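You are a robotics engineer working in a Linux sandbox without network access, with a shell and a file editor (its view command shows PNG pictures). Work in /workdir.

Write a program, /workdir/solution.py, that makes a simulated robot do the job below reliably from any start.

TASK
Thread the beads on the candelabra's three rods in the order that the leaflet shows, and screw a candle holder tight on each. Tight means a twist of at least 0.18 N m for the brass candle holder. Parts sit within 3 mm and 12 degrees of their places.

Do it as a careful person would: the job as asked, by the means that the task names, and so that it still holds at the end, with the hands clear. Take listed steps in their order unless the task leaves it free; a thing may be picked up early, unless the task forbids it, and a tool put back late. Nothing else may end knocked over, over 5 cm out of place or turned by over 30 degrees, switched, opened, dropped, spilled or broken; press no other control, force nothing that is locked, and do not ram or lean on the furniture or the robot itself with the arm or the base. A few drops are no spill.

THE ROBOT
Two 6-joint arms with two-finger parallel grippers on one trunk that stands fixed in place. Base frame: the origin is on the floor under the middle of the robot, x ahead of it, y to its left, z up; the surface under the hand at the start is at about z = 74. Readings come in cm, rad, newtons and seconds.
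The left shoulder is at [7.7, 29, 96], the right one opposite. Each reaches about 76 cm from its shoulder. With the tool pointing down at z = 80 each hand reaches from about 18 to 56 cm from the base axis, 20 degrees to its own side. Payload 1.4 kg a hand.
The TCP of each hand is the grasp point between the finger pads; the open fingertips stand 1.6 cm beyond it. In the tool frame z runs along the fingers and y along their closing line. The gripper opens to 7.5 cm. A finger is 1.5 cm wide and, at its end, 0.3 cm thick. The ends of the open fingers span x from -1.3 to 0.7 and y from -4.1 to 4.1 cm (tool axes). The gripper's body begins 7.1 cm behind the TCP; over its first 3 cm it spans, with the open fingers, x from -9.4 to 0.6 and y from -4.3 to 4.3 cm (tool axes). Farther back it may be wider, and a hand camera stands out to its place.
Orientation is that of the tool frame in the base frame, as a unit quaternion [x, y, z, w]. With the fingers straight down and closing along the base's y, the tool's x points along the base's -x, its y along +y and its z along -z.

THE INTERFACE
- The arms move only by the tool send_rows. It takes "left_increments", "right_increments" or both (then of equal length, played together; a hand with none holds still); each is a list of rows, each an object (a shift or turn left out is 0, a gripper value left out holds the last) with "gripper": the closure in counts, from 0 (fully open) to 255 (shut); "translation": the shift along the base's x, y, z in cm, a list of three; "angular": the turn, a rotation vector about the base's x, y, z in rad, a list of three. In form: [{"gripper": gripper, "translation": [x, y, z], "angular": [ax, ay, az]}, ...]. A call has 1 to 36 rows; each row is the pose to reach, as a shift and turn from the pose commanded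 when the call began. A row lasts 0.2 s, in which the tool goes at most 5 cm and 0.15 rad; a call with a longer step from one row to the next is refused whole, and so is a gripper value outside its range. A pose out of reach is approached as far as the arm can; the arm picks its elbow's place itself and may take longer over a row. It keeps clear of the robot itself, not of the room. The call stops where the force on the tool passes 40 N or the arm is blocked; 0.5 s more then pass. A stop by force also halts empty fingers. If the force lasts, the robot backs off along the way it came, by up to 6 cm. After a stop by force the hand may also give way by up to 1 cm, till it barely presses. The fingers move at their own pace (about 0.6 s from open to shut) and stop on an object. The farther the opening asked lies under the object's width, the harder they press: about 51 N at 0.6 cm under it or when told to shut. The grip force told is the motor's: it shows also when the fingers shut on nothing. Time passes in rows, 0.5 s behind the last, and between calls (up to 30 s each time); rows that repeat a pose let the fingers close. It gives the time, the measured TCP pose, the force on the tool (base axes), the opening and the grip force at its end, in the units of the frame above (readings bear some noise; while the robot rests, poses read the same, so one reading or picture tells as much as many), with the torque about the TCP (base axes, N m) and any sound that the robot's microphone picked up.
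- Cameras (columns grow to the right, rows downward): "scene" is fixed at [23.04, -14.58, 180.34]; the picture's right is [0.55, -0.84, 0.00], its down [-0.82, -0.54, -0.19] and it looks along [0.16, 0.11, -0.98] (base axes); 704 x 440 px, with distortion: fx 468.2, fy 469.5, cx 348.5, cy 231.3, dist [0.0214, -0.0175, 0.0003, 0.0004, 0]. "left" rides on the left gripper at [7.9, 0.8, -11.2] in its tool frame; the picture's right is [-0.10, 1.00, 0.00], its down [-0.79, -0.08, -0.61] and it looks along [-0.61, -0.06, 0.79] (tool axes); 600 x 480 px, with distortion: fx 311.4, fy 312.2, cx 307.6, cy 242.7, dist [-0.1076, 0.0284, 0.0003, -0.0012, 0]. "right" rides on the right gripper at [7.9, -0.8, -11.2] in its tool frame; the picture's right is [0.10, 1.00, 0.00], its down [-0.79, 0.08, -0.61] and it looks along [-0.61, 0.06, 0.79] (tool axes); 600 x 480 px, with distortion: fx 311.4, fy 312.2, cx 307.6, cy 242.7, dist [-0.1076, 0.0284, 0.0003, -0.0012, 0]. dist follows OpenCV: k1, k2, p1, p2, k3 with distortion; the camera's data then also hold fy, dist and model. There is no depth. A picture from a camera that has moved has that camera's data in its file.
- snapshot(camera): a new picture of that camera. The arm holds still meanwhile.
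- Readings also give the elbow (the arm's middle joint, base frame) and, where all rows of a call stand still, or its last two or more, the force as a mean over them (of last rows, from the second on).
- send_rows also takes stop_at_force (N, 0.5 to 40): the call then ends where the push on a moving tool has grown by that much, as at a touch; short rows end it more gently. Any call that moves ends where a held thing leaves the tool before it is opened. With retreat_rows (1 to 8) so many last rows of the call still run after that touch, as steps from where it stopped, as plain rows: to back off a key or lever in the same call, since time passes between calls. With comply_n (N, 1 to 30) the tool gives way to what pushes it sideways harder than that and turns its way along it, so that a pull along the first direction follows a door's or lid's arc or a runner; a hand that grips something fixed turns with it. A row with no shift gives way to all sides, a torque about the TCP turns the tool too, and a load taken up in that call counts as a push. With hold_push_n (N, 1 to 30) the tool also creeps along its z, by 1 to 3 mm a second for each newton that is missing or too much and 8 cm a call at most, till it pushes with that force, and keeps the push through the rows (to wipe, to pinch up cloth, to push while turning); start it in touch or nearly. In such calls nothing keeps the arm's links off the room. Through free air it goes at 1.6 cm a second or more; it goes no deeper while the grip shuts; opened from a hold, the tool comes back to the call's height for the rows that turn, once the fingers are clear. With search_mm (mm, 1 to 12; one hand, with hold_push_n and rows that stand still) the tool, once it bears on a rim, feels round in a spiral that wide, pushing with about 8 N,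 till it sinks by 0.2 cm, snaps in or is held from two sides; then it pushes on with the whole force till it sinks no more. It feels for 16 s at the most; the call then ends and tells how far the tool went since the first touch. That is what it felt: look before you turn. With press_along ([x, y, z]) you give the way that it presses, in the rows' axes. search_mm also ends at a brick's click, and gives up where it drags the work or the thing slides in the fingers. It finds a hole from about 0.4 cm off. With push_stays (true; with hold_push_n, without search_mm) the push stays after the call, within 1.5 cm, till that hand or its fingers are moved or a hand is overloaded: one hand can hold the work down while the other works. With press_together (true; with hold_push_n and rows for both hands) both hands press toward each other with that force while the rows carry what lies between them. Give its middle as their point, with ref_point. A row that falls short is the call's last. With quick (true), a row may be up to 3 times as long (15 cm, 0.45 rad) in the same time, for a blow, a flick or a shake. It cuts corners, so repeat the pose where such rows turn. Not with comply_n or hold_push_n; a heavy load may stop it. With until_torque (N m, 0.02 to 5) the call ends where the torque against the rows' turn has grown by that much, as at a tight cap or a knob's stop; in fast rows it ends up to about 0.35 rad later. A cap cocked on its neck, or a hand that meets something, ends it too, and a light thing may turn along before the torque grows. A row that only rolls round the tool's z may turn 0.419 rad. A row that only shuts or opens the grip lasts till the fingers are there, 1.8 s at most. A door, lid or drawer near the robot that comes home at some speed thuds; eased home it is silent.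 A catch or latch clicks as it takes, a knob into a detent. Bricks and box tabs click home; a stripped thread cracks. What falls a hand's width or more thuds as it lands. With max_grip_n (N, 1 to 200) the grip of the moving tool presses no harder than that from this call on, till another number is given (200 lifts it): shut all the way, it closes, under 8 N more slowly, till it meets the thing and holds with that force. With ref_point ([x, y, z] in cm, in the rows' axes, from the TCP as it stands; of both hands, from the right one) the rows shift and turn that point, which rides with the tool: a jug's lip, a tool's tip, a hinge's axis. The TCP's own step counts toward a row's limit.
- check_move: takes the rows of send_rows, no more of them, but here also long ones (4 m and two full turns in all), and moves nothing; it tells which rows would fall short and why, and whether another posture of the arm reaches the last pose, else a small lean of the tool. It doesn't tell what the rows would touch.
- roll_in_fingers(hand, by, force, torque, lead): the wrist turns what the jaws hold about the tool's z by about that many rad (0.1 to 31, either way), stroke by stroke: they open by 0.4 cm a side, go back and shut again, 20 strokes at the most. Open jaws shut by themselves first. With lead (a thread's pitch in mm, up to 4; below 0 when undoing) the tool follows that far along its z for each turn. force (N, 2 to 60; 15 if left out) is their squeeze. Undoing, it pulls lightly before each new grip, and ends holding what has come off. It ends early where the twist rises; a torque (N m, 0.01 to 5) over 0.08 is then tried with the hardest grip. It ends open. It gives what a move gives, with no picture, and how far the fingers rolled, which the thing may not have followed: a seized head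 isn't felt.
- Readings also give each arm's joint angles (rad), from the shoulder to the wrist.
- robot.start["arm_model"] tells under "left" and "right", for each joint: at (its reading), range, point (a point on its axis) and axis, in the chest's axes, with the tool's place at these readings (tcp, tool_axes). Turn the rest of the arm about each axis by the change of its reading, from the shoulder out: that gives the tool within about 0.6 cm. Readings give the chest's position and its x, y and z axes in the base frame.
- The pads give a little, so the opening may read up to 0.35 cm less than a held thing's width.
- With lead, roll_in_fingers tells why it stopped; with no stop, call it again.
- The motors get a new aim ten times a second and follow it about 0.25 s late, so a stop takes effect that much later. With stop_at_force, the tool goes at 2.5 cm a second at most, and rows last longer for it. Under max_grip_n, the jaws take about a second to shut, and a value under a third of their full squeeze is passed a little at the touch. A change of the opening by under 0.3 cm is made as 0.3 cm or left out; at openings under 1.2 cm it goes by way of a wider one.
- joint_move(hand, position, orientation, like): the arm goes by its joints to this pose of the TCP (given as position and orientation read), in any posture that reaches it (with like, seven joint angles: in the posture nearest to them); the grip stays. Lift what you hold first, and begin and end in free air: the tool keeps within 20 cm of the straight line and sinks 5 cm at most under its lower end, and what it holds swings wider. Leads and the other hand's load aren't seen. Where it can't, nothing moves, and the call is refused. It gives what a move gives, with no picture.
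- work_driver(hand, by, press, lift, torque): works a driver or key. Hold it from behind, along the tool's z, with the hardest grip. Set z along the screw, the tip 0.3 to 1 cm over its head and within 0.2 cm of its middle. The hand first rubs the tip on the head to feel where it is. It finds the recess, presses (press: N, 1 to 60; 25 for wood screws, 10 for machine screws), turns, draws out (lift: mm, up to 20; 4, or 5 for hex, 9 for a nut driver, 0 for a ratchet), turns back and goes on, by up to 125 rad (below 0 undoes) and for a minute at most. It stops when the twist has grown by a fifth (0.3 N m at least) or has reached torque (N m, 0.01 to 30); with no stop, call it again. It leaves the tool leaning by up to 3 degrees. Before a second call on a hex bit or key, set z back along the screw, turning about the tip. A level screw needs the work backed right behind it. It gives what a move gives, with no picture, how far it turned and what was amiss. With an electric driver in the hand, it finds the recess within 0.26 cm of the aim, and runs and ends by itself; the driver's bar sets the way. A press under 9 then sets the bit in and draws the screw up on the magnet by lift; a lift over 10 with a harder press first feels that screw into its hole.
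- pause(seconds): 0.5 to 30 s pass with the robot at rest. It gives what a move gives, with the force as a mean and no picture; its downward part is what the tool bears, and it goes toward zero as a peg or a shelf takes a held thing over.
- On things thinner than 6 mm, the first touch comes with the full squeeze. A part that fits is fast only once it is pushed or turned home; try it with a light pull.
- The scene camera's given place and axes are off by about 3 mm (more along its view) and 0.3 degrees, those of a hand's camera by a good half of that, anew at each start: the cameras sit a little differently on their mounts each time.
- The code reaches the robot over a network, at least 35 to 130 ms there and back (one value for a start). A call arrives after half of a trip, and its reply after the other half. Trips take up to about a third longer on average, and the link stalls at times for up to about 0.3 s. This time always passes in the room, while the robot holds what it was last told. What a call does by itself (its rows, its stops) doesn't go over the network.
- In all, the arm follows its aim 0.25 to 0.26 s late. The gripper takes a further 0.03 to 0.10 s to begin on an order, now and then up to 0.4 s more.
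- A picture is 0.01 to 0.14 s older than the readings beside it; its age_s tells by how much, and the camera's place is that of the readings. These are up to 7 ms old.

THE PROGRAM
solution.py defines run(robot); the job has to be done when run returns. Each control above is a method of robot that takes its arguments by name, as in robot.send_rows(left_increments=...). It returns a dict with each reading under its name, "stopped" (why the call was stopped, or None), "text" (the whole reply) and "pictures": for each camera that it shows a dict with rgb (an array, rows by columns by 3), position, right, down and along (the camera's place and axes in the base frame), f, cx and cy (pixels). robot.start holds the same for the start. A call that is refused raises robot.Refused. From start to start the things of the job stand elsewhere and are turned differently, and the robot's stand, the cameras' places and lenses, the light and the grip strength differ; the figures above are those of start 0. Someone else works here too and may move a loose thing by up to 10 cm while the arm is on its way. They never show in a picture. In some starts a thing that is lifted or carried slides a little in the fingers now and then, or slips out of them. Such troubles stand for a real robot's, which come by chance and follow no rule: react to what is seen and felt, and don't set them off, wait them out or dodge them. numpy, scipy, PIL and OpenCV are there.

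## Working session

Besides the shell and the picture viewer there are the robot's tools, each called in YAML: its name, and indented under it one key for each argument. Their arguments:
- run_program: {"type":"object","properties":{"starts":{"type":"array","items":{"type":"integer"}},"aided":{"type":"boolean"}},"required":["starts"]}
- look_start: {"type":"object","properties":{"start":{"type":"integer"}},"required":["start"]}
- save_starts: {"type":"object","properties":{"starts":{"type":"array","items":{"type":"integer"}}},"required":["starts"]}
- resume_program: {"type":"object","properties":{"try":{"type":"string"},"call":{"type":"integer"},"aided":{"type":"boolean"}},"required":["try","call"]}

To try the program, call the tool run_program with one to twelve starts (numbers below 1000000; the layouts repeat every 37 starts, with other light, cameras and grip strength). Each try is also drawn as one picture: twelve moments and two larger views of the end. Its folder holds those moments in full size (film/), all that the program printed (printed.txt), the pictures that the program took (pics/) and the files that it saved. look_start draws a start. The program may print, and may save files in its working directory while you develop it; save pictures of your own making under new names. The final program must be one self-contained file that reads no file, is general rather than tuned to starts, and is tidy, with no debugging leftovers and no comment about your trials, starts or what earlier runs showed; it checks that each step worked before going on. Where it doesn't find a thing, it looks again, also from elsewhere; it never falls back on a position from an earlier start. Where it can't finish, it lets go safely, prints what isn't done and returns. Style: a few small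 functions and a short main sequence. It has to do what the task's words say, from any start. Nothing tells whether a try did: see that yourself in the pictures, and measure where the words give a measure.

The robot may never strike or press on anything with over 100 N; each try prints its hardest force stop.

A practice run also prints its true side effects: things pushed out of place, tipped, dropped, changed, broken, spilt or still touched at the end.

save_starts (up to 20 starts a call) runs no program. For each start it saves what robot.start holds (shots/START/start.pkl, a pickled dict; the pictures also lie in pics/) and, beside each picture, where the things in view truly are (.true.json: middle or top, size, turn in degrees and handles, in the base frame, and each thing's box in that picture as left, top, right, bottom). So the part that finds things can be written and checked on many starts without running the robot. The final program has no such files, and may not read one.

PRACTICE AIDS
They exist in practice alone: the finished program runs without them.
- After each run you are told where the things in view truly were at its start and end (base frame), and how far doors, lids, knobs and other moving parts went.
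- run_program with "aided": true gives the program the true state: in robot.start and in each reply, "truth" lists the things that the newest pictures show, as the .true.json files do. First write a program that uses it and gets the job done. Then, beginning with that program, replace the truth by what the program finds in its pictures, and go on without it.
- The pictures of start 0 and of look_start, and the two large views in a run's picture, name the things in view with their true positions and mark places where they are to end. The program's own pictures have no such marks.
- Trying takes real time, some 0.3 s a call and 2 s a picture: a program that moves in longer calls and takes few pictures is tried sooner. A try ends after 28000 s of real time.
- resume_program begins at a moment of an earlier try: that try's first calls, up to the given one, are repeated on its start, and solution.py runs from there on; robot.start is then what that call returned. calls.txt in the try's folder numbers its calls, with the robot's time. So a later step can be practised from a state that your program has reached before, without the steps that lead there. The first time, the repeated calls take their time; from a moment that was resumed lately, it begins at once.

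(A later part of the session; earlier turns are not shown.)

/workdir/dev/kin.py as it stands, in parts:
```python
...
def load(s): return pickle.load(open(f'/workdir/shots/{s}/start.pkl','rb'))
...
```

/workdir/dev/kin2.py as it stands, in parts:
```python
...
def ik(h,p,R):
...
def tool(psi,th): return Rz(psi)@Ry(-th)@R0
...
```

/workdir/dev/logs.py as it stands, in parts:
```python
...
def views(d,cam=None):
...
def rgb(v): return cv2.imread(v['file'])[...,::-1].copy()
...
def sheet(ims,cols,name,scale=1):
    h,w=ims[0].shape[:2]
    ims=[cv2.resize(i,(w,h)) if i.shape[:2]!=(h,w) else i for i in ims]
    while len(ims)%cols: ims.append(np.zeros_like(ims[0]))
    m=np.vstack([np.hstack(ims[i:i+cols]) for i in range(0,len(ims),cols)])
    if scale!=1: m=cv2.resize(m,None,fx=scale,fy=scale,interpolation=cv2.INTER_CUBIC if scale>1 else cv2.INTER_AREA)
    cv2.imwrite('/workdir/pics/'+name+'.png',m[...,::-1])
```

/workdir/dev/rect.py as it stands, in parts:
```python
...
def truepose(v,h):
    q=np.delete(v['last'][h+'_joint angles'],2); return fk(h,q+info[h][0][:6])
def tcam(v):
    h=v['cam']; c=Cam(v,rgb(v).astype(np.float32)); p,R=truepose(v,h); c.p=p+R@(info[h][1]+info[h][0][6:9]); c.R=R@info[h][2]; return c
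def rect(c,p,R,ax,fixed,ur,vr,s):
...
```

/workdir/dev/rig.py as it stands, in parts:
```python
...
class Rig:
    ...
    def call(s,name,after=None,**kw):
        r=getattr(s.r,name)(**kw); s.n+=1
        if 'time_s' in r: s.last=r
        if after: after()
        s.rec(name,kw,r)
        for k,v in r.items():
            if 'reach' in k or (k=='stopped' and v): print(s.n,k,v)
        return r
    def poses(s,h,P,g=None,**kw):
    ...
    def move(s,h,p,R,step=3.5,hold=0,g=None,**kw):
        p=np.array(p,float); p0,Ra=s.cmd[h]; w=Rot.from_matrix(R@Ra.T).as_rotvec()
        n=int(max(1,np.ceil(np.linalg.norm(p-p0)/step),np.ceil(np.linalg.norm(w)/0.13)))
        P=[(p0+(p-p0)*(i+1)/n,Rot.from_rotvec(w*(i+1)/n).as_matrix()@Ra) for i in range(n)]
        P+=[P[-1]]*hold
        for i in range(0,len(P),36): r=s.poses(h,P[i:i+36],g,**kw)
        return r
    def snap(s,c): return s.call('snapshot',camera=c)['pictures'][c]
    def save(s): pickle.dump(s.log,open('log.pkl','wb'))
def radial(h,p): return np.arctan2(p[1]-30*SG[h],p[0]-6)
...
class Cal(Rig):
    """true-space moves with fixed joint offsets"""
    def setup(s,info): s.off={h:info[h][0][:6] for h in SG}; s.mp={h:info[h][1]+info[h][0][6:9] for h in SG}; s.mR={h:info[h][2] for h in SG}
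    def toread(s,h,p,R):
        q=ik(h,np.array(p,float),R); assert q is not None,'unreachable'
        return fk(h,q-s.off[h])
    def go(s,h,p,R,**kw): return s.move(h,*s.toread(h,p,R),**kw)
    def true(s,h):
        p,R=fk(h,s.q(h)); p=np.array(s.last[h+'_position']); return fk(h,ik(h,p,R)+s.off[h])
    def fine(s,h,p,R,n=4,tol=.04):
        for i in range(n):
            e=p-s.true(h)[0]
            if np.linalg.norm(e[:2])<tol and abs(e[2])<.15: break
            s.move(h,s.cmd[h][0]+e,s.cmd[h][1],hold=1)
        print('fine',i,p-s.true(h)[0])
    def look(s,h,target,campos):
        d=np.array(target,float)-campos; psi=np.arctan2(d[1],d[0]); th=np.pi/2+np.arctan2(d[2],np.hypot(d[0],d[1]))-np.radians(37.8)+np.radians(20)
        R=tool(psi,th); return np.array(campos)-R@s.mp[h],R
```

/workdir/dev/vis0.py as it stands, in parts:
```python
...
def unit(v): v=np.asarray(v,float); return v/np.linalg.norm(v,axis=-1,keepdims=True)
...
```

View /workdir/pics/a.png

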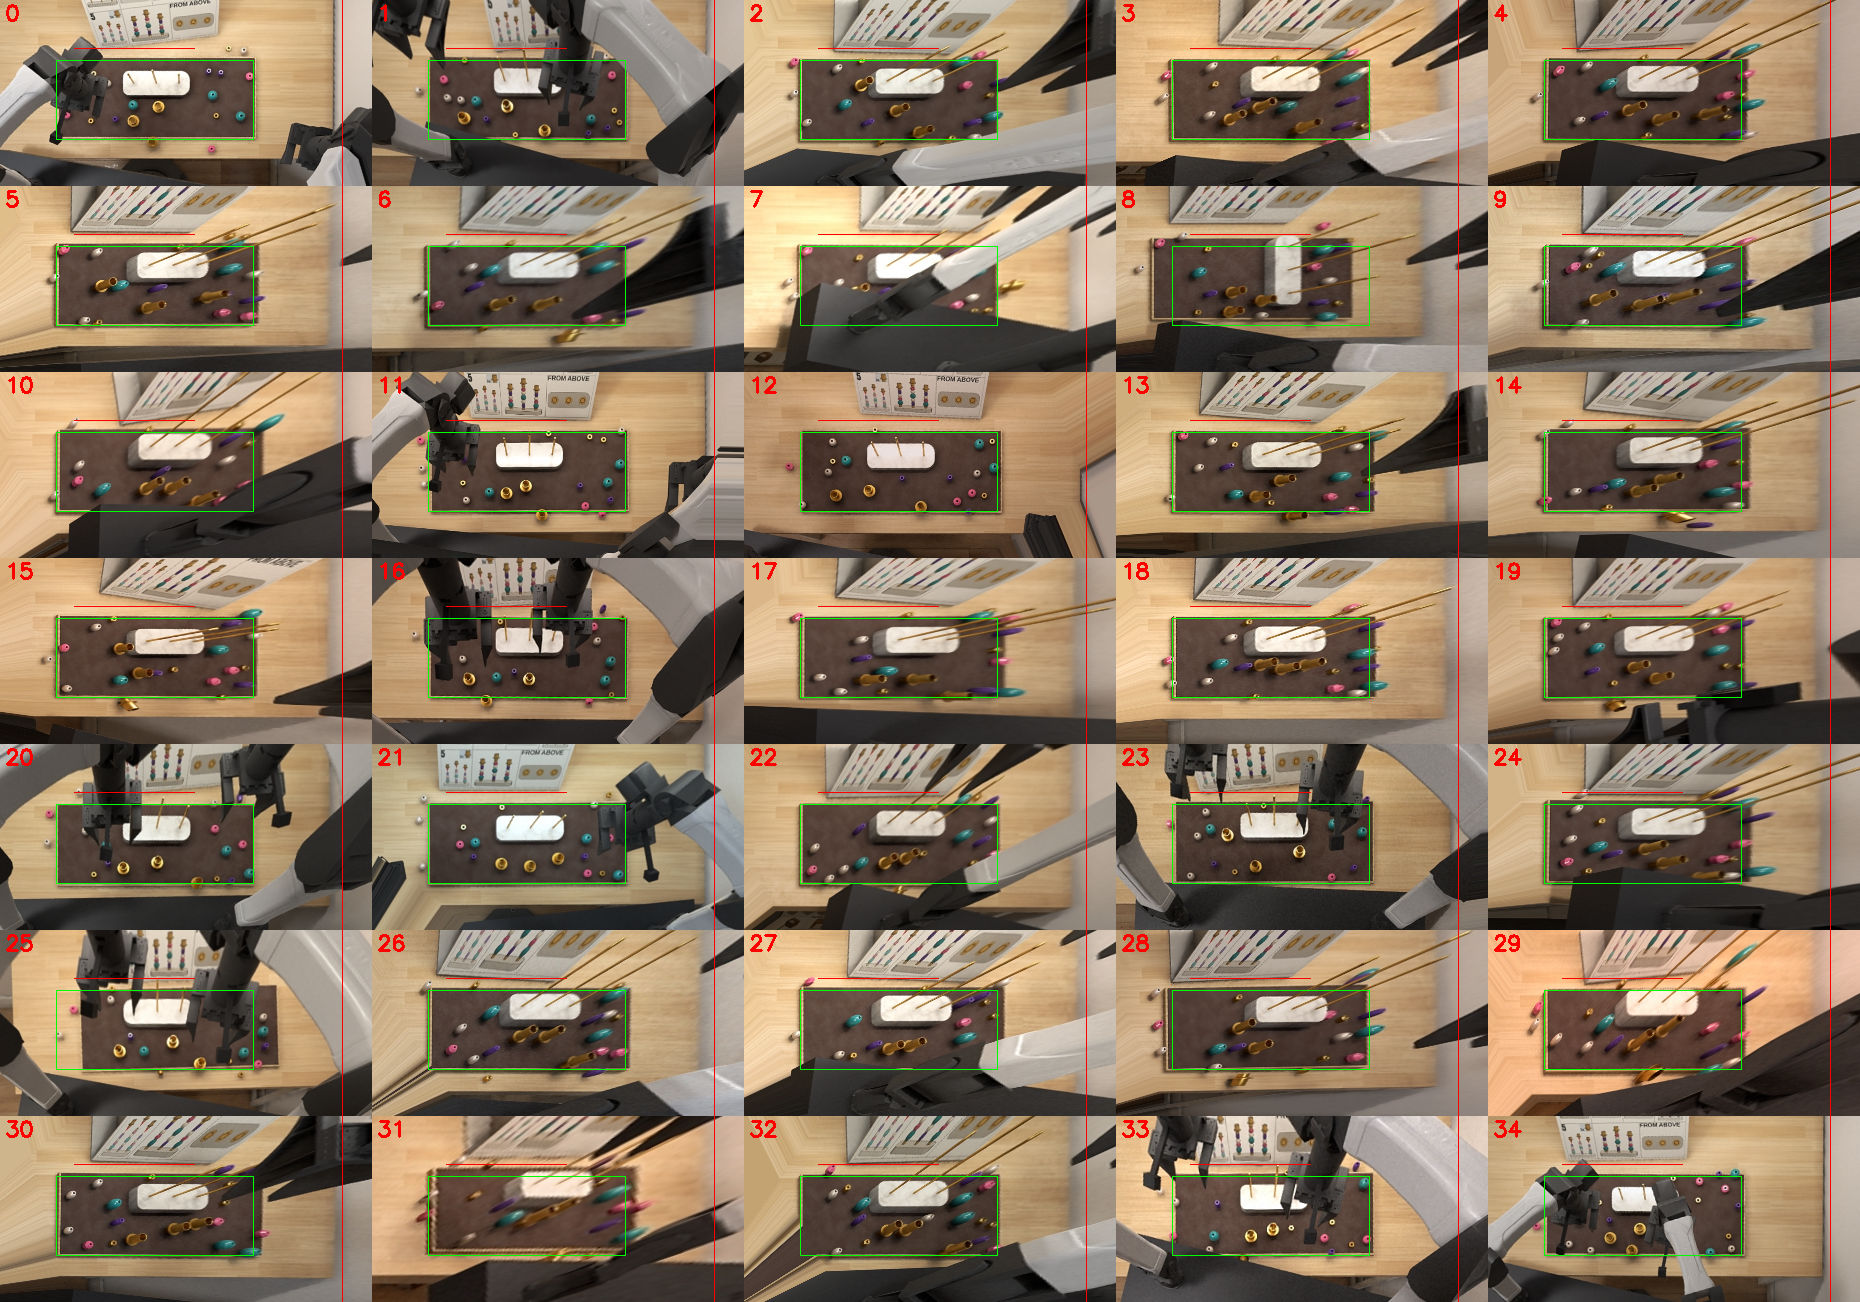

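View /workdir/pics/b.png

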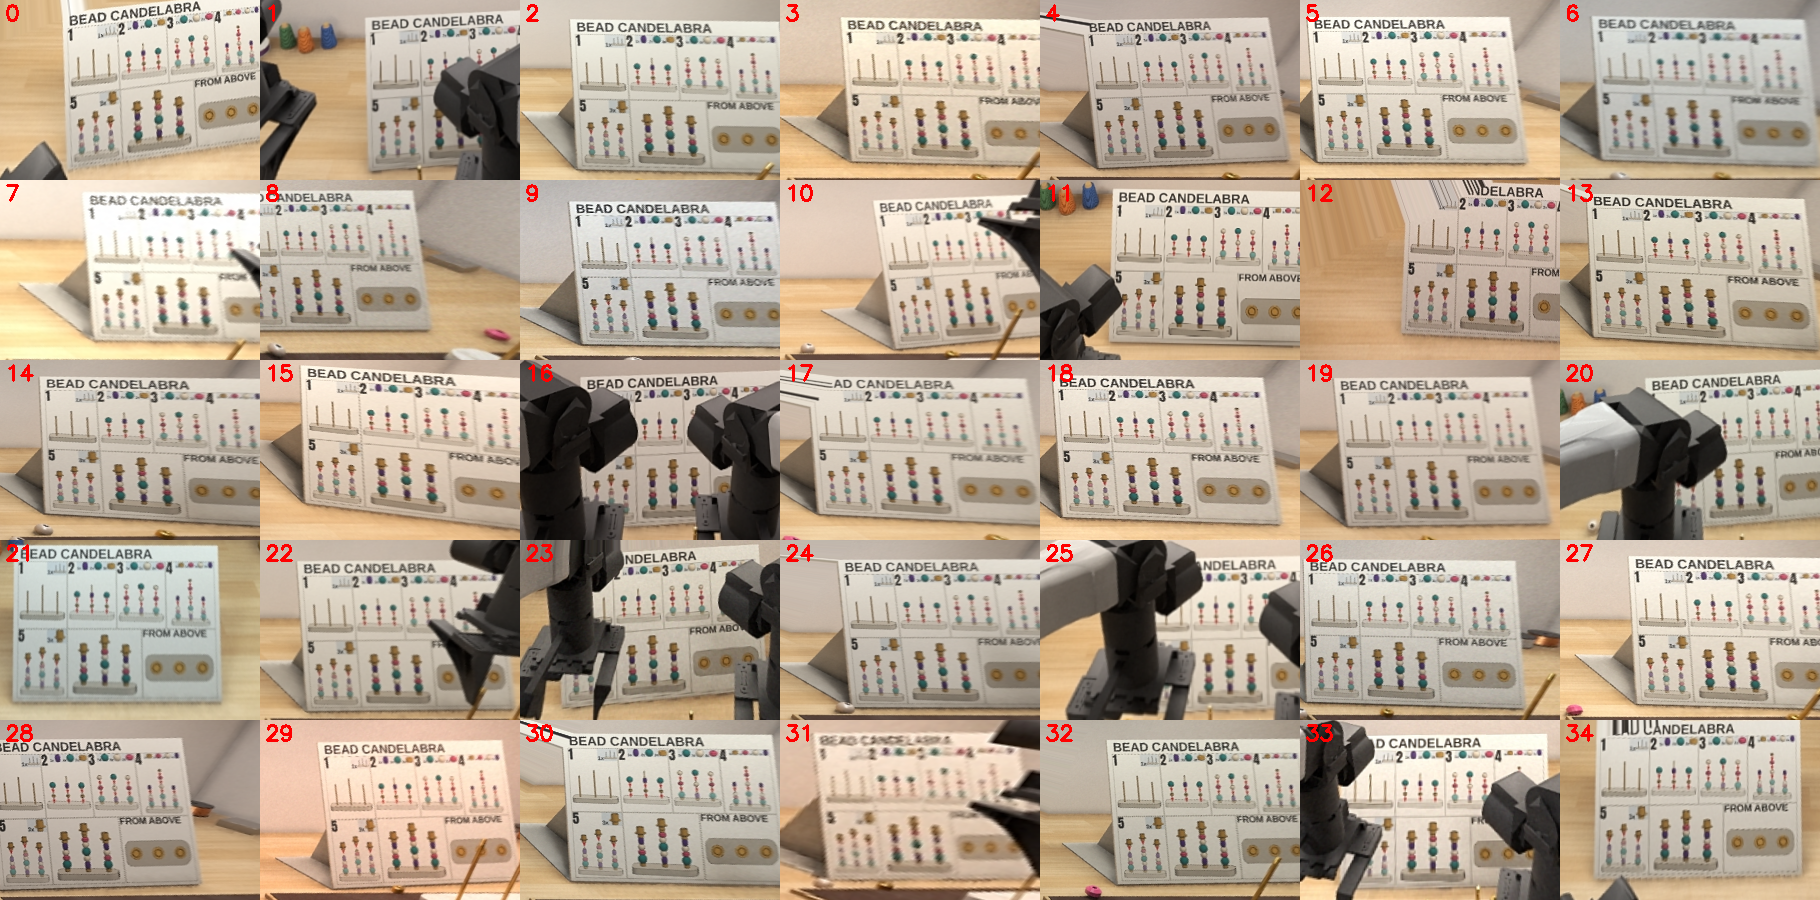

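```bash
cd /workdir; tail -3 runs/006_start5/calls.txt; cat >> dev/rig.py <<'E'
def resumed(robot,run,info='/workdir/dev/info5.pkl',idx=-1):
    g=Cal(robot); g.setup(pickle.load(open(info,'rb'))); L=pickle.load(open(f'/workdir/runs/{run}/log.pkl','rb'))
    g.cmd=dict(L[idx]['cmd']); return g
def held(r,z=80): return [(t['name'],t['centre'],t['tilt']) for t in r['truth'] if t['centre'][2]>z]
E
cat > solution.py <<'E'
import sys; sys.path.insert(0,'/workdir/dev')
from rig import *
def run(robot):
    robot.start=robot.pause(seconds=.5)
    g=resumed(robot,'006_start5'); h='left'
    try:
      rod=np.array([46.1+7.8*.047,-.5+7.8,88.6]); R=tool(radial('left',rod),np.radians(30))
      for dx,dy in [(0,0),(.1,0),(.2,0),(.3,0),(.4,0),(.5,0),(.6,0),(.7,0),(-.1,0),(-.2,0)]:
        p=rod+[dx,dy,2.6]
        g.go(h,p+[0,0,1.5],R); g.go(h,p,R,step=.5); g.fine(h,p,R)
        r=g.call('snapshot',camera='left'); print('dx',dx,held(r)); g.snap('right')
        c0=g.cmd[h][0].copy()
        for k in range(1,4):
            r=g.move(h,c0-[0,0,.6*k],g.cmd[h][1],step=.3)
            print('   ',g.true(h)[0]-rod,'lag',r['left_position']-g.cmd[h][0],r['left_ft_force'],r['left_gripper_width'])
        r=g.call('snapshot',camera='left'); print('   ',held(r)); g.snap('right')
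        g.move(h,c0+[0,0,1],g.cmd[h][1],step=1)
    finally: g.save()
E
```

```text
34 35.0 s pause
35 36.1 s pause
36 36.2 s snapshot
```

resume_program:
  try: "runs/006_start5"
  call: 36
  aided: true

```text
start 5: the program ran to its end; ended at 141 s after 133 calls; force stops 0; side effects: candle bead is still touched; picture: runs/007_start5/film.png
truly, at the start (base frame, cm): candelabra base middle [46.1, -0.5, 83.5], turned -93.0 degrees; gold spacer bead middle [53.0, -6.1, 75.6], turned 51.0 degrees; large teal bead middle [52.1, -21.3, 76.6], turned -92.0 degrees; pink faceted bead middle [28.4, -27.6, 76.0], turned 40.0 degrees; large cream pearl middle [45.5, 35.8, 75.1], turned 52.0 degrees; purple barrel bead middle [33.6, -28.0, 76.4], turned -158.0 degrees; gold spacer bead middle [29.1, 22.4, 75.6], turned -21.0 degrees; purple barrel bead middle [35.6, -17.5, 76.4], turned 40.0 degrees; large cream pearl middle [29.9, 27.8, 76.2], turned 5.0 degrees; large teal bead middle [44.0, -20.1, 76.6], turned 47.0 degrees; large cream pearl middle [52.3, 22.7, 76.1], turned -93.0 degrees; pink faceted bead middle [29.9, -18.7, 76.0], turned 37.0 degrees; gold spacer bead middle [56.9, -26.9, 74.5], turned 95.0 degrees; gold spacer bead middle [56.3, -31.9, 74.5], turned -39.0 degrees; large teal bead middle [40.6, 16.3, 76.6], turned 21.0 degrees; pink faceted bead middle [54.2, 33.1, 76.0], turned 10.0 degrees
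truly, at the end (base frame, cm): candelabra base middle [46.1, -0.5, 83.5], turned -93.0 degrees; gold spacer bead middle [53.0, -6.1, 75.6], turned 51.0 degrees; large teal bead middle [52.1, -21.3, 76.6], turned -92.0 degrees; pink faceted bead middle [28.4, -27.6, 76.0], turned 40.0 degrees; large cream pearl middle [45.5, 35.8, 75.1], turned 52.0 degrees; purple barrel bead middle [33.6, -28.0, 76.4], turned -158.0 degrees; gold spacer bead middle [29.1, 22.4, 75.6], turned -21.0 degrees; large cream pearl middle [29.9, 27.8, 76.2], turned 5.0 degrees; large teal bead middle [44.0, -20.1, 76.6], turned 47.0 degrees; large cream pearl middle [52.3, 22.7, 76.1], turned -93.0 degrees; pink faceted bead middle [29.9, -18.7, 76.0], turned 37.0 degrees; gold spacer bead middle [56.9, -26.9, 74.5], turned 95.0 degrees; gold spacer bead middle [56.3, -31.9, 74.5], turned -39.0 degrees; large teal bead middle [45.9, 7.4, 90.7], turned 13.0 degrees; pink faceted bead middle [54.2, 33.1, 76.0], turned 10.0 degrees; large cream pearl middle [42.1, -29.5, 76.1], turned -96.0 degrees
, 1)]
    [0.43  0.003 2.061] lag [-0.028 -0.01   0.162] [0.2, -0.4, -0.3] 3.0
    [0.355 0.056 1.501] lag [-0.098  0.04   0.202] [0.9, 0.2, 0.6] 3.0
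    [0.359 0.019 0.882] lag [-0.088 -0.     0.182] [-0.5, -0.8, 0.3] 3.0
    [('candelabra base', [46.1, -0.5, 83.5], 0), ('large teal bead', [46.5, 7.2, 88.8], 1)]
fine 3 [-0.005  0.02   0.081]
dx 0.5 [('candelabra base', [46.1, -0.5, 83.5], 0), ('large teal bead', [46.7, 7.2, 90.4], 1)]
    [ 0.651 -0.058  2.189] lag [-0.047  0.     0.209] [1.8, -1.2, 2.0] 3.0
    [ 0.649 -0.077  2.162] lag [-0.047 -0.02   0.779] [1.6, -1.6, 3.8] 3.0
    [ 0.698 -0.097  2.124] lag [ 0.003 -0.04   1.339] [-5.5, 2.7, 4.5] 3.0
    [('candelabra base', [46.1, -0.5, 83.5], 0), ('large teal bead', [46.9, 7.1, 90.1], 0)]
fine 3 [-0.056  0.04   0.053]
dx 0.6 [('candelabra base', [46.1, -0.5, 83.5], 0), ('large teal bead', [46.8, 7.2, 90.4], 1)]
    [0.511 0.073 2.058] lag [-0.153  0.03  -0.048] [1.7, -1.4, 1.6] 3.0
    [0.456 0.117 1.549] lag [-0.203  0.07   0.042] [0.7, -1.2, 0.0] 3.0
    [0.461 0.079 1.121] lag [-0.193  0.03   0.212] [-4.7, 1.9, 0.0] 3.0
    [('candelabra base', [46.1, -0.5, 83.5], 0), ('large teal bead', [46.6, 7.3, 88.9], 1)]
fine 3 [-0.066  0.03   0.003]
dx 0.7 [('candelabra base', [46.1, -0.5, 83.5], 0), ('large teal bead', [46.9, 7.2, 90.5], 1)]
    [ 0.782 -0.068  2.238] lag [-0.092 -0.13   0.137] [-0.1, 0.4, 0.1] 3.0
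    [ 0.79  -0.078  2.168] lag [-0.082 -0.14   0.667] [3.3, -1.0, 4.7] 3.0
    [ 1.392 -0.386  1.864] lag [ 0.528 -0.45   0.957] [-0.6, -0.5, 1.4] 3.0
    [('candelabra base', [46.1, -0.5, 83.5], 0), ('large teal bead', [47.6, 6.8, 89.8], 1)]
fine 3 [-0.045  0.13   0.057]
dx -0.1 [('candelabra base', [46.1, -0.5, 83.5], 0), ('large teal bead', [46.2, 7.2, 90.4], 1)]
    [-0.069 -0.118  2.213] lag [0.026 0.005 0.151] [0.7, 0.2, 0.9] 3.0
    [ 0.176 -0.086  1.959] lag [0.276 0.035 0.491] [1.4, -0.1, 1.5] 3.0
    [ 0.189 -0.072  1.239] lag [0.296 0.045 0.371] [0.5, -0.5, 1.3] 3.0
    [('candelabra base', [46.1, -0.5, 83.5], 0), ('large teal bead', [46.5, 7.3, 89.1], 1)]
fine 1 [ 0.024  0.01  -0.026]
dx -0.2 [('candelabra base', [46.1, -0.5, 83.5], 0), ('large teal bead', [46.0, 7.3, 90.5], 1)]
    [-0.1   -0.088  2.218] lag [0.122 0.031 0.403] [6.2, -3.1, 2.3] 3.0
    [ 0.154 -0.085  1.821] lag [0.382 0.031 0.603] [6.1, -2.8, 1.5] 3.0
    [ 0.157 -0.091  1.031] lag [0.392 0.021 0.413] [1.4, -0.7, 2.0] 3.0
    [('candelabra base', [46.1, -0.5, 83.5], 0), ('large teal bead', [46.5, 7.3, 89.0], 1)]
```

```bash
cd /workdir; sed "s/('candelabra base', \[46.1, -0.5, 83.5\], 0), //" runs/007_start5/printed.txt | head -32
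```

```text
fine 3 [-0.055  0.01   0.007]
dx 0 [('large teal bead', [46.2, 7.2, 90.5], 1)]
    [ 0.081 -0.048  2.204] lag [-0.095 -0.038  0.112] [0.6, 0.3, 1.1] 3.0
    [0.236 0.055 1.766] lag [0.065 0.062 0.272] [0.2, -0.2, -0.3] 3.0
    [0.239 0.079 1.056] lag [0.075 0.082 0.162] [1.2, -1.9, 1.0] 3.0
    [('large teal bead', [46.5, 7.3, 88.9], 1)]
fine 3 [-0.054  0.03   0.067]
dx 0.1 [('large teal bead', [46.4, 7.3, 90.4], 1)]
    [ 0.24  -0.108  2.132] lag [0.027 0.112 0.169] [0.4, -0.6, 0.1] 3.0
    [ 0.225 -0.055  1.573] lag [0.017 0.162 0.209] [1.3, -0.7, 0.6] 3.0
    [ 0.208 -0.172  0.943] lag [0.007 0.042 0.179] [1.5, -0.1, 1.8] 3.0
    [('large teal bead', [46.5, 7.2, 88.8], 1)]
fine 3 [-0.056  0.111 -0.062]
dx 0.2 [('large teal bead', [46.5, 7.2, 90.5], 1)]
    [ 0.232 -0.019  2.303] lag [-0.014  0.182  0.195] [0.8, 0.3, 0.5] 3.0
    [ 0.265 -0.126  1.632] lag [0.026 0.072 0.125] [0.7, 0.2, 0.8] 3.0
    [ 0.229 -0.072  0.953] lag [-0.004  0.122  0.045] [-2.9, 2.4, -0.6] 3.0
    [('large teal bead', [46.5, 7.2, 88.9], 1)]
fine 3 [0.034 0.    0.009]
dx 0.3 [('large teal bead', [46.4, 7.2, 90.5], 1)]
    [ 0.391 -0.068  2.111] lag [-0.068  0.081  0.088] [0.1, -0.1, 0.9] 3.0
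    [ 0.326 -0.055  1.662] lag [-0.128  0.091  0.238] [-0.1, -0.3, 2.1] 3.0
    [ 0.35  -0.042  1.022] lag [-0.098  0.101  0.198] [0.3, 0.6, 0.2] 3.0
    [('large teal bead', [46.6, 7.2, 88.9], 1)]
fine 1 [ 0.024 -0.03  -0.071]
dx 0.4 [('large teal bead', [46.5, 7.2, 90.6], 1)]
    [0.43  0.003 2.061] lag [-0.028 -0.01   0.162] [0.2, -0.4, -0.3] 3.0
    [0.355 0.056 1.501] lag [-0.098  0.04   0.202] [0.9, 0.2, 0.6] 3.0
    [0.359 0.019 0.882] lag [-0.088 -0.     0.182] [-0.5, -0.8, 0.3] 3.0
    [('large teal bead', [46.5, 7.2, 88.8], 1)]
fine 3 [-0.005  0.02   0.081]
dx 0.5 [('large teal bead', [46.7, 7.2, 90.4], 1)]
```

```bash
cd /workdir; tail -1 runs/007_start5/calls.txt; cat > solution.py <<'E'
import sys; sys.path.insert(0,'/workdir/dev')
from rig import *
def run(robot):
    robot.start=robot.pause(seconds=.5)
    g=resumed(robot,'006_start5'); h='left'
    try:
      rod=np.array([46.1+7.8*.047,-.5+7.8,88.6]); R=tool(radial('left',rod),np.radians(30))
      p=rod+[.2,0,2.6]
      g.go(h,p,R,step=.5); g.fine(h,p,R); g.go(h,p-[0,0,3],R,step=.4)
      r=g.move(h,*g.cmd[h],g=120,hold=3); print(r['text'])
      r=g.call('snapshot',camera='left'); print(held(r,78))
      g.go(h,p+[0,0,4],R); g.snap(h)
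      g.go('right',[30,-25,100],tool(.3,.3))
      B=np.array([32.8,7.0,78.4]); R=tool(radial('left',B),np.radians(30))
      g.go(h,B+[0,0,18],R,g=90); g.go(h,B+[0,0,5],R); g.snap(h); g.go(h,B,R,step=1); g.fine(h,B,R,2,.15); g.snap(h)
      r=g.move('left',*g.cmd['left'],g=255); print(r['left_gripper_width'],r['left_grasp_force']); g.snap('left')
      g.go(h,B+[0,0,20],R); g.snap(h)
      T=np.array([38,2,98.]); g.go(h,T,tool(-.3,np.radians(30)))
      for cp in ([36,-17,97.5],[36,-17,92]):
        P=g.look('right',T+[0,0,-1],np.array(cp)); print(P[0],ik('right',*P)); g.go('right',*P); g.snap('right')
      g.snap(h)
    finally: g.save()
E
```

```text
169 141.3 s send_rows
```

resume_program:
  try: "runs/006_start5"
  call: 36
  aided: true

```text
start 5: the program ran to its end; ended at 65 s after 28 calls; force stops 0; side effects: candle cup1 is still touched; picture: runs/008_start5/film.png
truly, at the start (base frame, cm): candelabra base middle [46.1, -0.5, 83.5], turned -93.0 degrees; gold spacer bead middle [53.0, -6.1, 75.6], turned 51.0 degrees; large teal bead middle [52.1, -21.3, 76.6], turned -92.0 degrees; pink faceted bead middle [28.4, -27.6, 76.0], turned 40.0 degrees; large cream pearl middle [45.5, 35.8, 75.1], turned 52.0 degrees; purple barrel bead middle [33.6, -28.0, 76.4], turned -158.0 degrees; gold spacer bead middle [29.1, 22.4, 75.6], turned -21.0 degrees; purple barrel bead middle [35.6, -17.5, 76.4], turned 40.0 degrees; large cream pearl middle [29.9, 27.8, 76.2], turned 5.0 degrees; large teal bead middle [44.0, -20.1, 76.6], turned 47.0 degrees; large cream pearl middle [52.3, 22.7, 76.1], turned -93.0 degrees; pink faceted bead middle [29.9, -18.7, 76.0], turned 37.0 degrees; gold spacer bead middle [56.9, -26.9, 74.5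], turned 95.0 degrees; gold spacer bead middle [56.3, -31.9, 74.5], turned -39.0 degrees; large teal bead middle [40.6, 16.3, 76.6], turned 21.0 degrees; pink faceted bead middle [54.2, 33.1, 76.0], turned 10.0 degrees
truly, at the end (base frame, cm): candelabra base middle [46.1, -0.5, 83.5], turned -93.0 degrees; gold spacer bead middle [53.0, -6.1, 75.6], turned 51.0 degrees; large teal bead middle [52.1, -21.3, 76.6], turned -92.0 degrees; pink faceted bead middle [28.4, -27.6, 76.0], turned 40.0 degrees; large cream pearl middle [45.5, 35.8, 75.1], turned 52.0 degrees; purple barrel bead middle [33.6, -28.0, 76.4], turned -158.0 degrees; gold spacer bead middle [29.1, 22.4, 75.6], turned -21.0 degrees; purple barrel bead middle [35.6, -17.5, 76.4], turned 40.0 degrees; large cream pearl middle [29.9, 27.8, 76.2], turned 5.0 degrees; large teal bead middle [44.0, -20.1, 76.6], turned 47.0 degrees; large cream pearl middle [52.3, 22.7, 76.1], turned -93.0 degrees; pink faceted bead middle [29.9, -18.7, 76.0], turned 37.0 degrees; gold spacer bead middle [56.9, -26.9, 74.5], turned 95.0 degrees; gold spacer bead middle [56.3, -31.9, 74.5], turned -39.0 degrees; large teal bead middle [46.5, 7.3, 78.8], turned 13.0 degrees; pink faceted bead middle [54.2, 33.1, 76.0], turned 10.0 degrees
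fine 3 [ 0.096 -0.082  0.239]
time_s: 46.2
left_position: [46.46, 7.45, 88.74]
left_orientation: [0.265, 0.929, -0.064, 0.249]
left_ft_force: [-1.4, 1.1, 0.3]
left_mean force: [-2.04, 1.43, -0.1]
left_wrist_torque: [-0.02, -0.04, 0.03]
left_gripper_width: 3.99
left_grasp_force: 0.1
left_joint angles: [0.508, 0.478, 0.0, 1.641, 0.503, 1.559, -0.045]
left_elbow: [18.4, 23.11, 119.4]
right_position: [40.65, -1.33, 96.64]
right_orientation: [-0.457, 0.787, 0.204, 0.361]
right_ft_force: [-2.2, -1.4, 0.0]
right_mean force: [-1.5, -1.56, -0.69]
right_wrist_torque: [0.04, 0.01, 0.0]
right_gripper_width: 7.49
right_grasp_force: 0.0
right_joint angles: [0.6, 0.159, 0.0, 1.895, 0.281, 1.244, -0.311]
right_elbow: [11.12, -26.5, 122.09]
left joints allow a turn about the tool's z of: [2.094, -2.094]
chest position: [-0.01, 0.01, 96.01]
chest axes: [[1.0, 0.0, 0.0], [0.0, 1.0, 0.0], [0.0, 0.0, 1.0]]
heard: thud
[('candelabra base', [46.1, -0.5, 83.5], 0), ('large teal bead', [46.5, 7.3, 78.8], 0)]
fine 1 [0.105 0.044 0.041]
2.51 58.1
[ 36.87   -3.834 101.646] [ 0.388 -0.02   2.1    0.128  0.589 -0.552]
[36.695 -5.501 99.653] [ 0.277  0.06   2.455 -0.798  0.385 -0.135]
```

```bash
cd /workdir/dev; ls ../runs/008_start5/pics/*.png | xargs -n1 basename | tr '\n' ' '; python3 - <<'E'
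from rect import *
V=views('008_start5')
print([(i,v['cam']) for i,v in enumerate(V)])
ims=[rgb(V[i]) for i in (1,3,4,5,6,7)]
sheet(ims,3,'a')
E
```

```text
043_left.png 054_left.png 056_left.png 061_left.png 064_left.png 067_left.png 069_left.png 073_right.png 075_right.png 076_left.png [(0, 'left'), (1, 'left'), (2, 'left'), (3, 'left'), (4, 'left'), (5, 'left'), (6, 'right'), (7, 'right'), (8, 'left')]
```

View /workdir/pics/a.png

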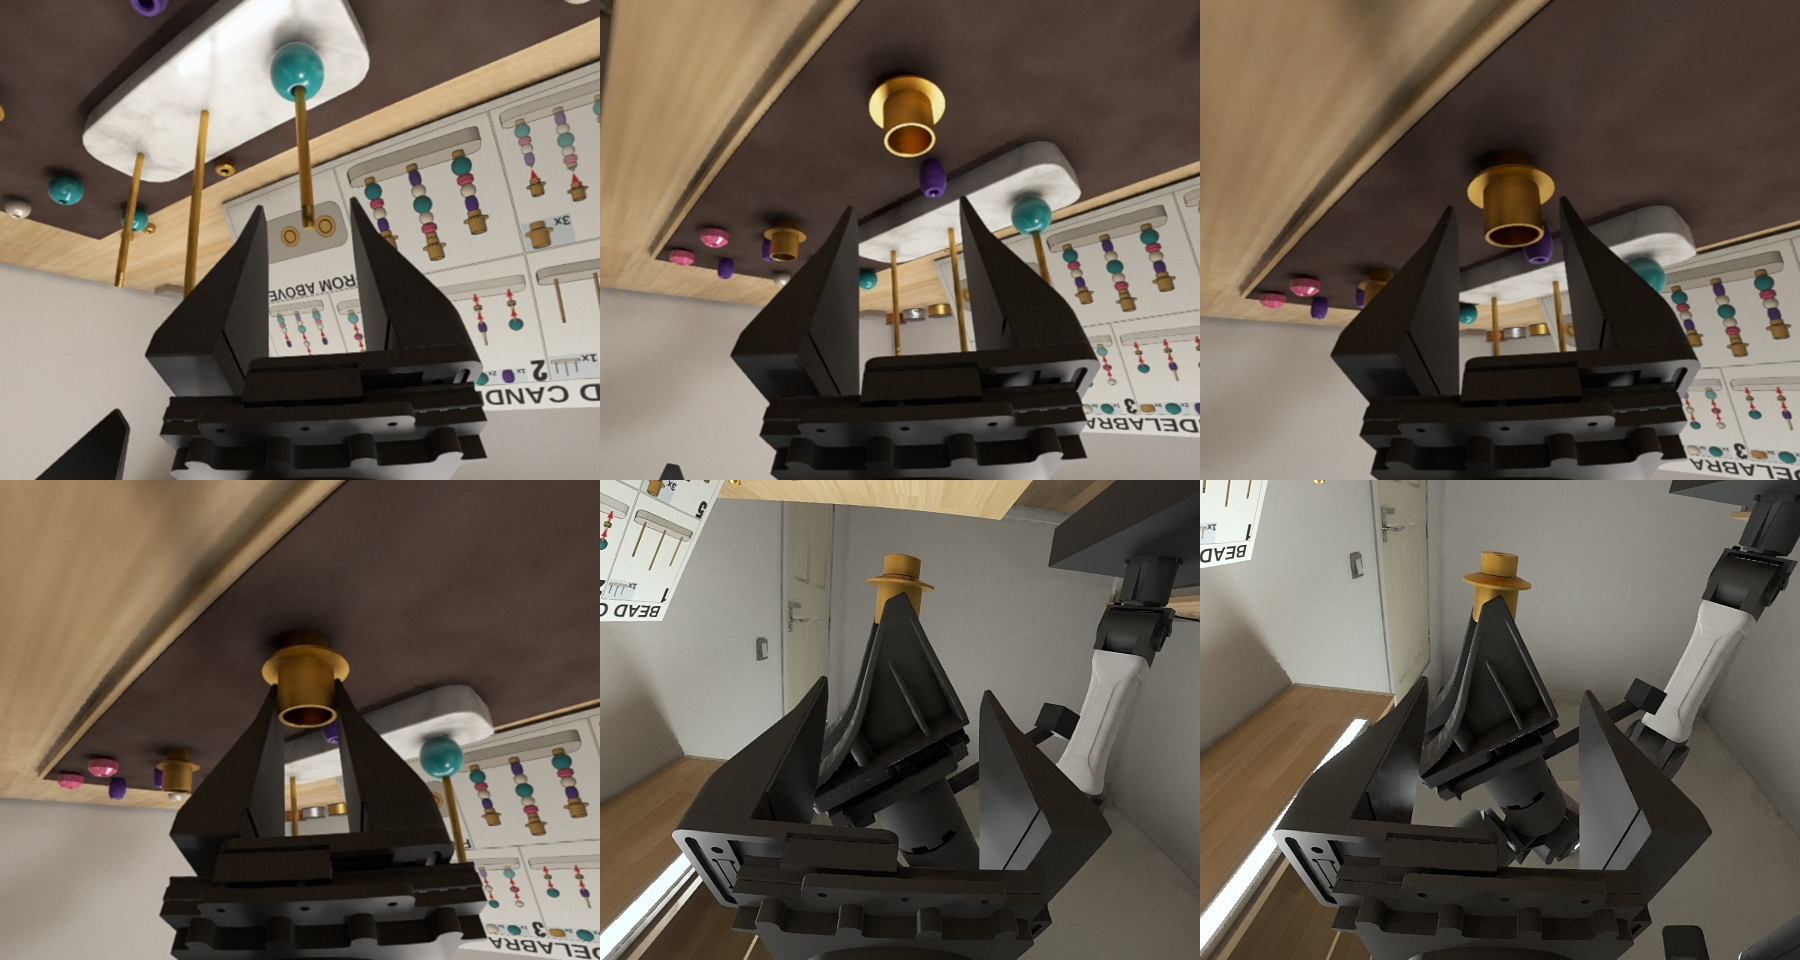

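```bash
cd /workdir/dev; python3 - <<'E'
from rect import *
V=views('008_start5')
ims=[]
for i in (6,7):
    c=tcam(V[i]); p,R=truepose(V[i],'left'); d=p-c.p; d[2]=0; d=unit(d); F=np.c_[np.cross([0,0,1],d),d,[0,0,-1]]
    print(c.p-p)
    ims.append(rect(c,p,F,(0,2),0,(-4,4),(-2,6),.01))
sheet(ims,2,'a')
E
```

```text
[ -1.961 -19.352  -0.133]
[ -1.825 -19.085  -5.526]
```

View /workdir/pics/a.png

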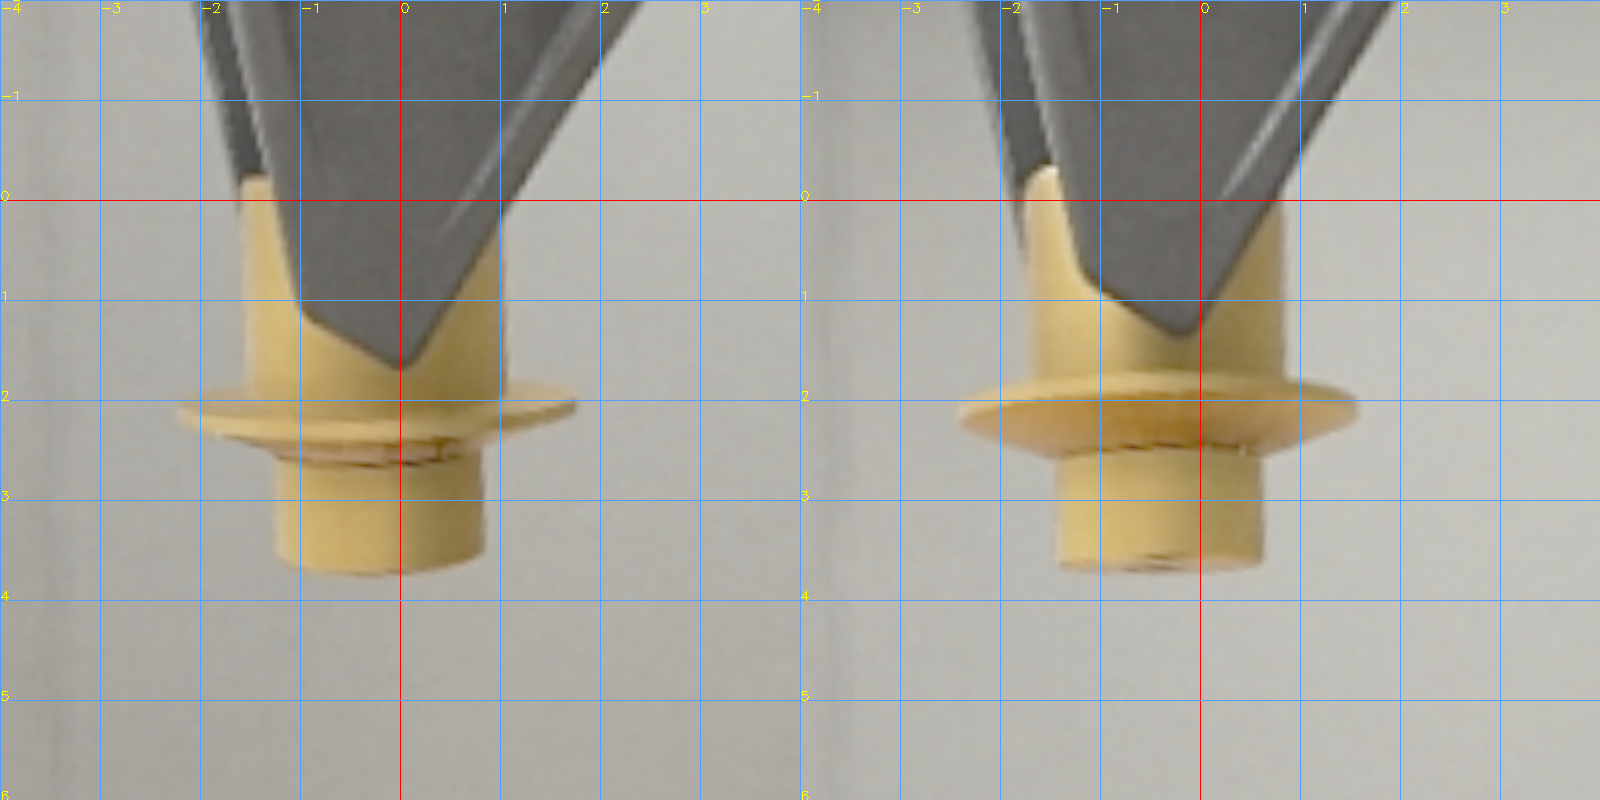

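```bash
cd /workdir; tail -1 runs/008_start5/calls.txt; cat > solution.py <<'E'
import sys; sys.path.insert(0,'/workdir/dev')
from rig import *
def run(robot):
    robot.start=robot.pause(seconds=.5)
    g=resumed(robot,'008_start5'); h='left'
    try:
      rod=np.array([46.1+7.8*.047,-.5+7.8,88.6]); psi0=radial('left',rod); th=np.radians(30)
      g.go('right',[30,-25,100],tool(.3,.3))
      P=g.look('right',rod+[0,0,1],np.array([36,-16,98.])); g.go('right',*P)
      ax=rod+[.25,-.05,0]
      def pose(psi,z): return ax+[0,0,z]-.45*np.array([np.cos(psi),np.sin(psi),0]),tool(psi,th)
      def rep(t,r): print(t,g.true(h)[0]-rod,'lag',r['left_position']-g.cmd[h][0],'F',r['left_ft_force'],'T',r['left_wrist_torque'],r['left_gripper_width'],r['stopped'],r.get('heard'))
      p,R=pose(psi0,4.5)
      g.go(h,p+[0,0,2],R); g.go(h,p,R,step=.5); g.fine(h,p,R); g.snap(h); g.snap('right')
      for z in (4.0,3.5,3.0,2.5,2.0): rep(z,g.go(h,*pose(psi0,z),step=.25))
      g.snap(h); g.snap('right')
      z=g.true(h)[0][2]-rod[2]; g.go(h,*pose(psi0,z-.4),step=.25)
      def turn(a,b,z,gr=None,**kw):
          n=int(np.ceil(abs(b-a)/.1)); return g.poses(h,[g.toread(h,*pose(psi0+a+(b-a)*(i+1)/n,z)) for i in range(n)],gr,**kw)
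      a=0
      for k in range(8):
          for b in np.linspace(a,-.6,4)[1:]: r=turn(a,b,z-.5); a=b; rep('turn%d %.1f'%(k,b),r)
          z=g.true(h)[0][2]-rod[2]
          g.go(h,*pose(psi0+a,z)); r=g.move(h,*g.cmd[h],g=130); rep('open',r); g.snap('right')
          turn(a,.6,z); a=.6
          r=g.move(h,*g.cmd[h],g=255); rep('shut',r)
    finally: g.save()
E
```

```text
64 65.3 s snapshot
```

resume_program:
  try: "runs/008_start5"
  call: 64
  aided: true

```text
start 5: the program ran to its end; ended at 169 s after 83 calls; force stops 0; side effects: none; picture: runs/009_start5/film.png
truly, at the start (base frame, cm): candelabra base middle [46.1, -0.5, 83.5], turned -93.0 degrees; gold spacer bead middle [53.0, -6.1, 75.6], turned 51.0 degrees; large teal bead middle [52.1, -21.3, 76.6], turned -92.0 degrees; pink faceted bead middle [28.4, -27.6, 76.0], turned 40.0 degrees; large cream pearl middle [45.5, 35.8, 75.1], turned 52.0 degrees; purple barrel bead middle [33.6, -28.0, 76.4], turned -158.0 degrees; gold spacer bead middle [29.1, 22.4, 75.6], turned -21.0 degrees; purple barrel bead middle [35.6, -17.5, 76.4], turned 40.0 degrees; large cream pearl middle [29.9, 27.8, 76.2], turned 5.0 degrees; large teal bead middle [44.0, -20.1, 76.6], turned 47.0 degrees; large cream pearl middle [52.3, 22.7, 76.1], turned -93.0 degrees; pink faceted bead middle [29.9, -18.7, 76.0], turned 37.0 degrees; gold spacer bead middle [56.9, -26.9, 74.5], turned 95.0 degrees; gold spacer bead middle [56.3, -31.9, 74.5], turned -39.0 degrees; large teal bead middle [40.6, 16.3, 76.6], turned 21.0 degrees; pink faceted bead middle [54.2, 33.1, 76.0], turned 10.0 degrees
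truly, at the end (base frame, cm): candelabra base middle [47.2, -0.1, 83.5], turned -99.0 degrees; gold spacer bead middle [53.0, -6.1, 75.6], turned 51.0 degrees; large teal bead middle [52.1, -21.3, 76.6], turned -92.0 degrees; pink faceted bead middle [28.4, -27.6, 76.0], turned 40.0 degrees; large cream pearl middle [45.5, 35.8, 75.1], turned 52.0 degrees; purple barrel bead middle [33.6, -28.0, 76.4], turned -158.0 degrees; gold spacer bead middle [29.1, 22.4, 75.6], turned -21.0 degrees; purple barrel bead middle [35.6, -17.5, 76.4], turned 40.0 degrees; large cream pearl middle [29.9, 27.8, 76.2], turned 5.0 degrees; large teal bead middle [44.0, -20.1, 76.6], turned 47.0 degrees; large cream pearl middle [52.3, 22.7, 76.1], turned -93.0 degrees; pink faceted bead middle [29.9, -18.7, 76.0], turned 37.0 degrees; gold spacer bead middle [56.9, -26.9, 74.5], turned 95.0 degrees; gold spacer bead middle [56.3, -31.9, 74.5], turned -39.0 degrees; large teal bead middle [48.4, 7.6, 78.8], turned 7.0 degrees; pink faceted bead middle [54.2, 33.1, 76.0], turned 10.0 degrees
en [-0.052  0.323  1.916] lag [-0.103 -0.029  0.029] F [-1.9, 0.0, 0.0] T [-0.01, 0.02, 0.01] 3.69 None None
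shut [-0.265 -0.02   1.921] lag [-0.065  0.069  0.032] F [-1.6, 1.8, -0.9] T [-0.02, 0.01, 0.0] 0.0 None None
turn4 0.2 [-0.337  0.078  1.14 ] lag [-0.158 -0.011 -0.245] F [-4.8, 2.8, -1.9] T [-0.01, -0.04, 0.1] 0.0 None None
turn4 -0.2 [-0.224  0.278  1.401] lag [-0.132  0.033  0.013] F [6.1, -2.6, 1.6] T [0.04, 0.09, 0.12] 0.0 None None
turn4 -0.6 [-0.068  0.407  1.398] lag [-0.118  0.053  0.009] F [-8.7, 3.1, -2.2] T [0.04, -0.07, 0.1] 0.0 None None
open [-0.048  0.366  1.398] lag [-0.098  0.013 -0.003] F [-1.3, 0.0, 0.0] T [0.02, -0.02, 0.03] 3.69 None None
shut [-0.218 -0.108  1.488] lag [-0.02  -0.018  0.09 ] F [-1.9, 2.3, 0.3] T [-0.06, -0.02, 0.03] 0.0 None None
turn5 0.2 [-0.18  -0.062  1.083] lag [-0.002 -0.148  0.183] F [6.4, -5.3, 1.9] T [0.08, 0.11, 0.11] 0.0 None None
turn5 -0.2 [-0.188  0.088  0.99 ] lag [-0.097 -0.154  0.091] F [-5.0, 2.5, -0.8] T [0.01, -0.08, 0.09] 0.0 None None
turn5 -0.6 [-0.102  0.257  0.987] lag [-0.153 -0.095  0.088] F [-3.1, 1.6, 0.7] T [0.0, -0.1, 0.08] 0.0 None None
open [-0.531 -0.073  1.064] lag [-0.582 -0.425  0.078] F [-2.5, 0.3, 0.0] T [-0.03, -0.12, -0.02] 3.69 None None
shut [-0.151  0.025  1.038] lag [0.046 0.115 0.051] F [5.1, -3.6, 0.7] T [0.02, 0.04, 0.02] 0.0 None None
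turn6 0.2 [-0.286  0.064  0.211] lag [-0.107 -0.025 -0.276] F [2.7, -1.7, 0.2] T [0.05, 0.06, 0.08] 0.0 None None
turn6 -0.2 [-0.192  0.171  0.48 ] lag [-0.101 -0.072 -0.008] F [1.9, -1.8, 0.6] T [0.04, -0.03, 0.03] 0.0 None None
turn6 -0.6 [-0.036  0.34   0.567] lag [-0.088 -0.013  0.079] F [-8.4, 2.1, -0.5] T [0.03, -0.09, 0.07] 0.0 None None
open [-0.326 -0.031  0.655] lag [-0.377 -0.383  0.089] F [-0.3, -1.3, -0.2] T [0.01, -0.05, -0.01] 3.69 None None
shut [-0.166 -0.073  0.7  ] lag [0.032 0.017 0.132] F [-1.2, 1.7, -0.4] T [-0.01, -0.01, -0.05] 0.0 None None
turn7 0.2 [-0.33  -0.065 -0.16 ] lag [-0.151 -0.153 -0.225] F [-3.9, 1.3, -1.2] T [-0.03, 0.03, -0.03] 0.0 None None
turn7 -0.2 [-0.308  0.336 -0.18 ] lag [-0.216  0.09  -0.247] F [-2.2, -0.8, -1.0] T [-0.01, -0.01, 0.06] 0.0 None None
turn7 -0.6 [-0.111  0.332  0.148] lag [-0.162 -0.02   0.079] F [-9.6, 2.9, -1.8] T [0.0, -0.11, 0.09] 0.0 None None
open [-0.281  0.162  0.207] lag [-0.331 -0.191  0.058] F [-0.4, -0.5, -0.7] T [-0.03, -0.02, -0.03] 3.69 None None
shut [-0.251 -0.059  0.089] lag [-0.052  0.03  -0.059] F [1.2, 0.4, -0.2] T [0.02, 0.01, -0.01] 0.0 None None
```

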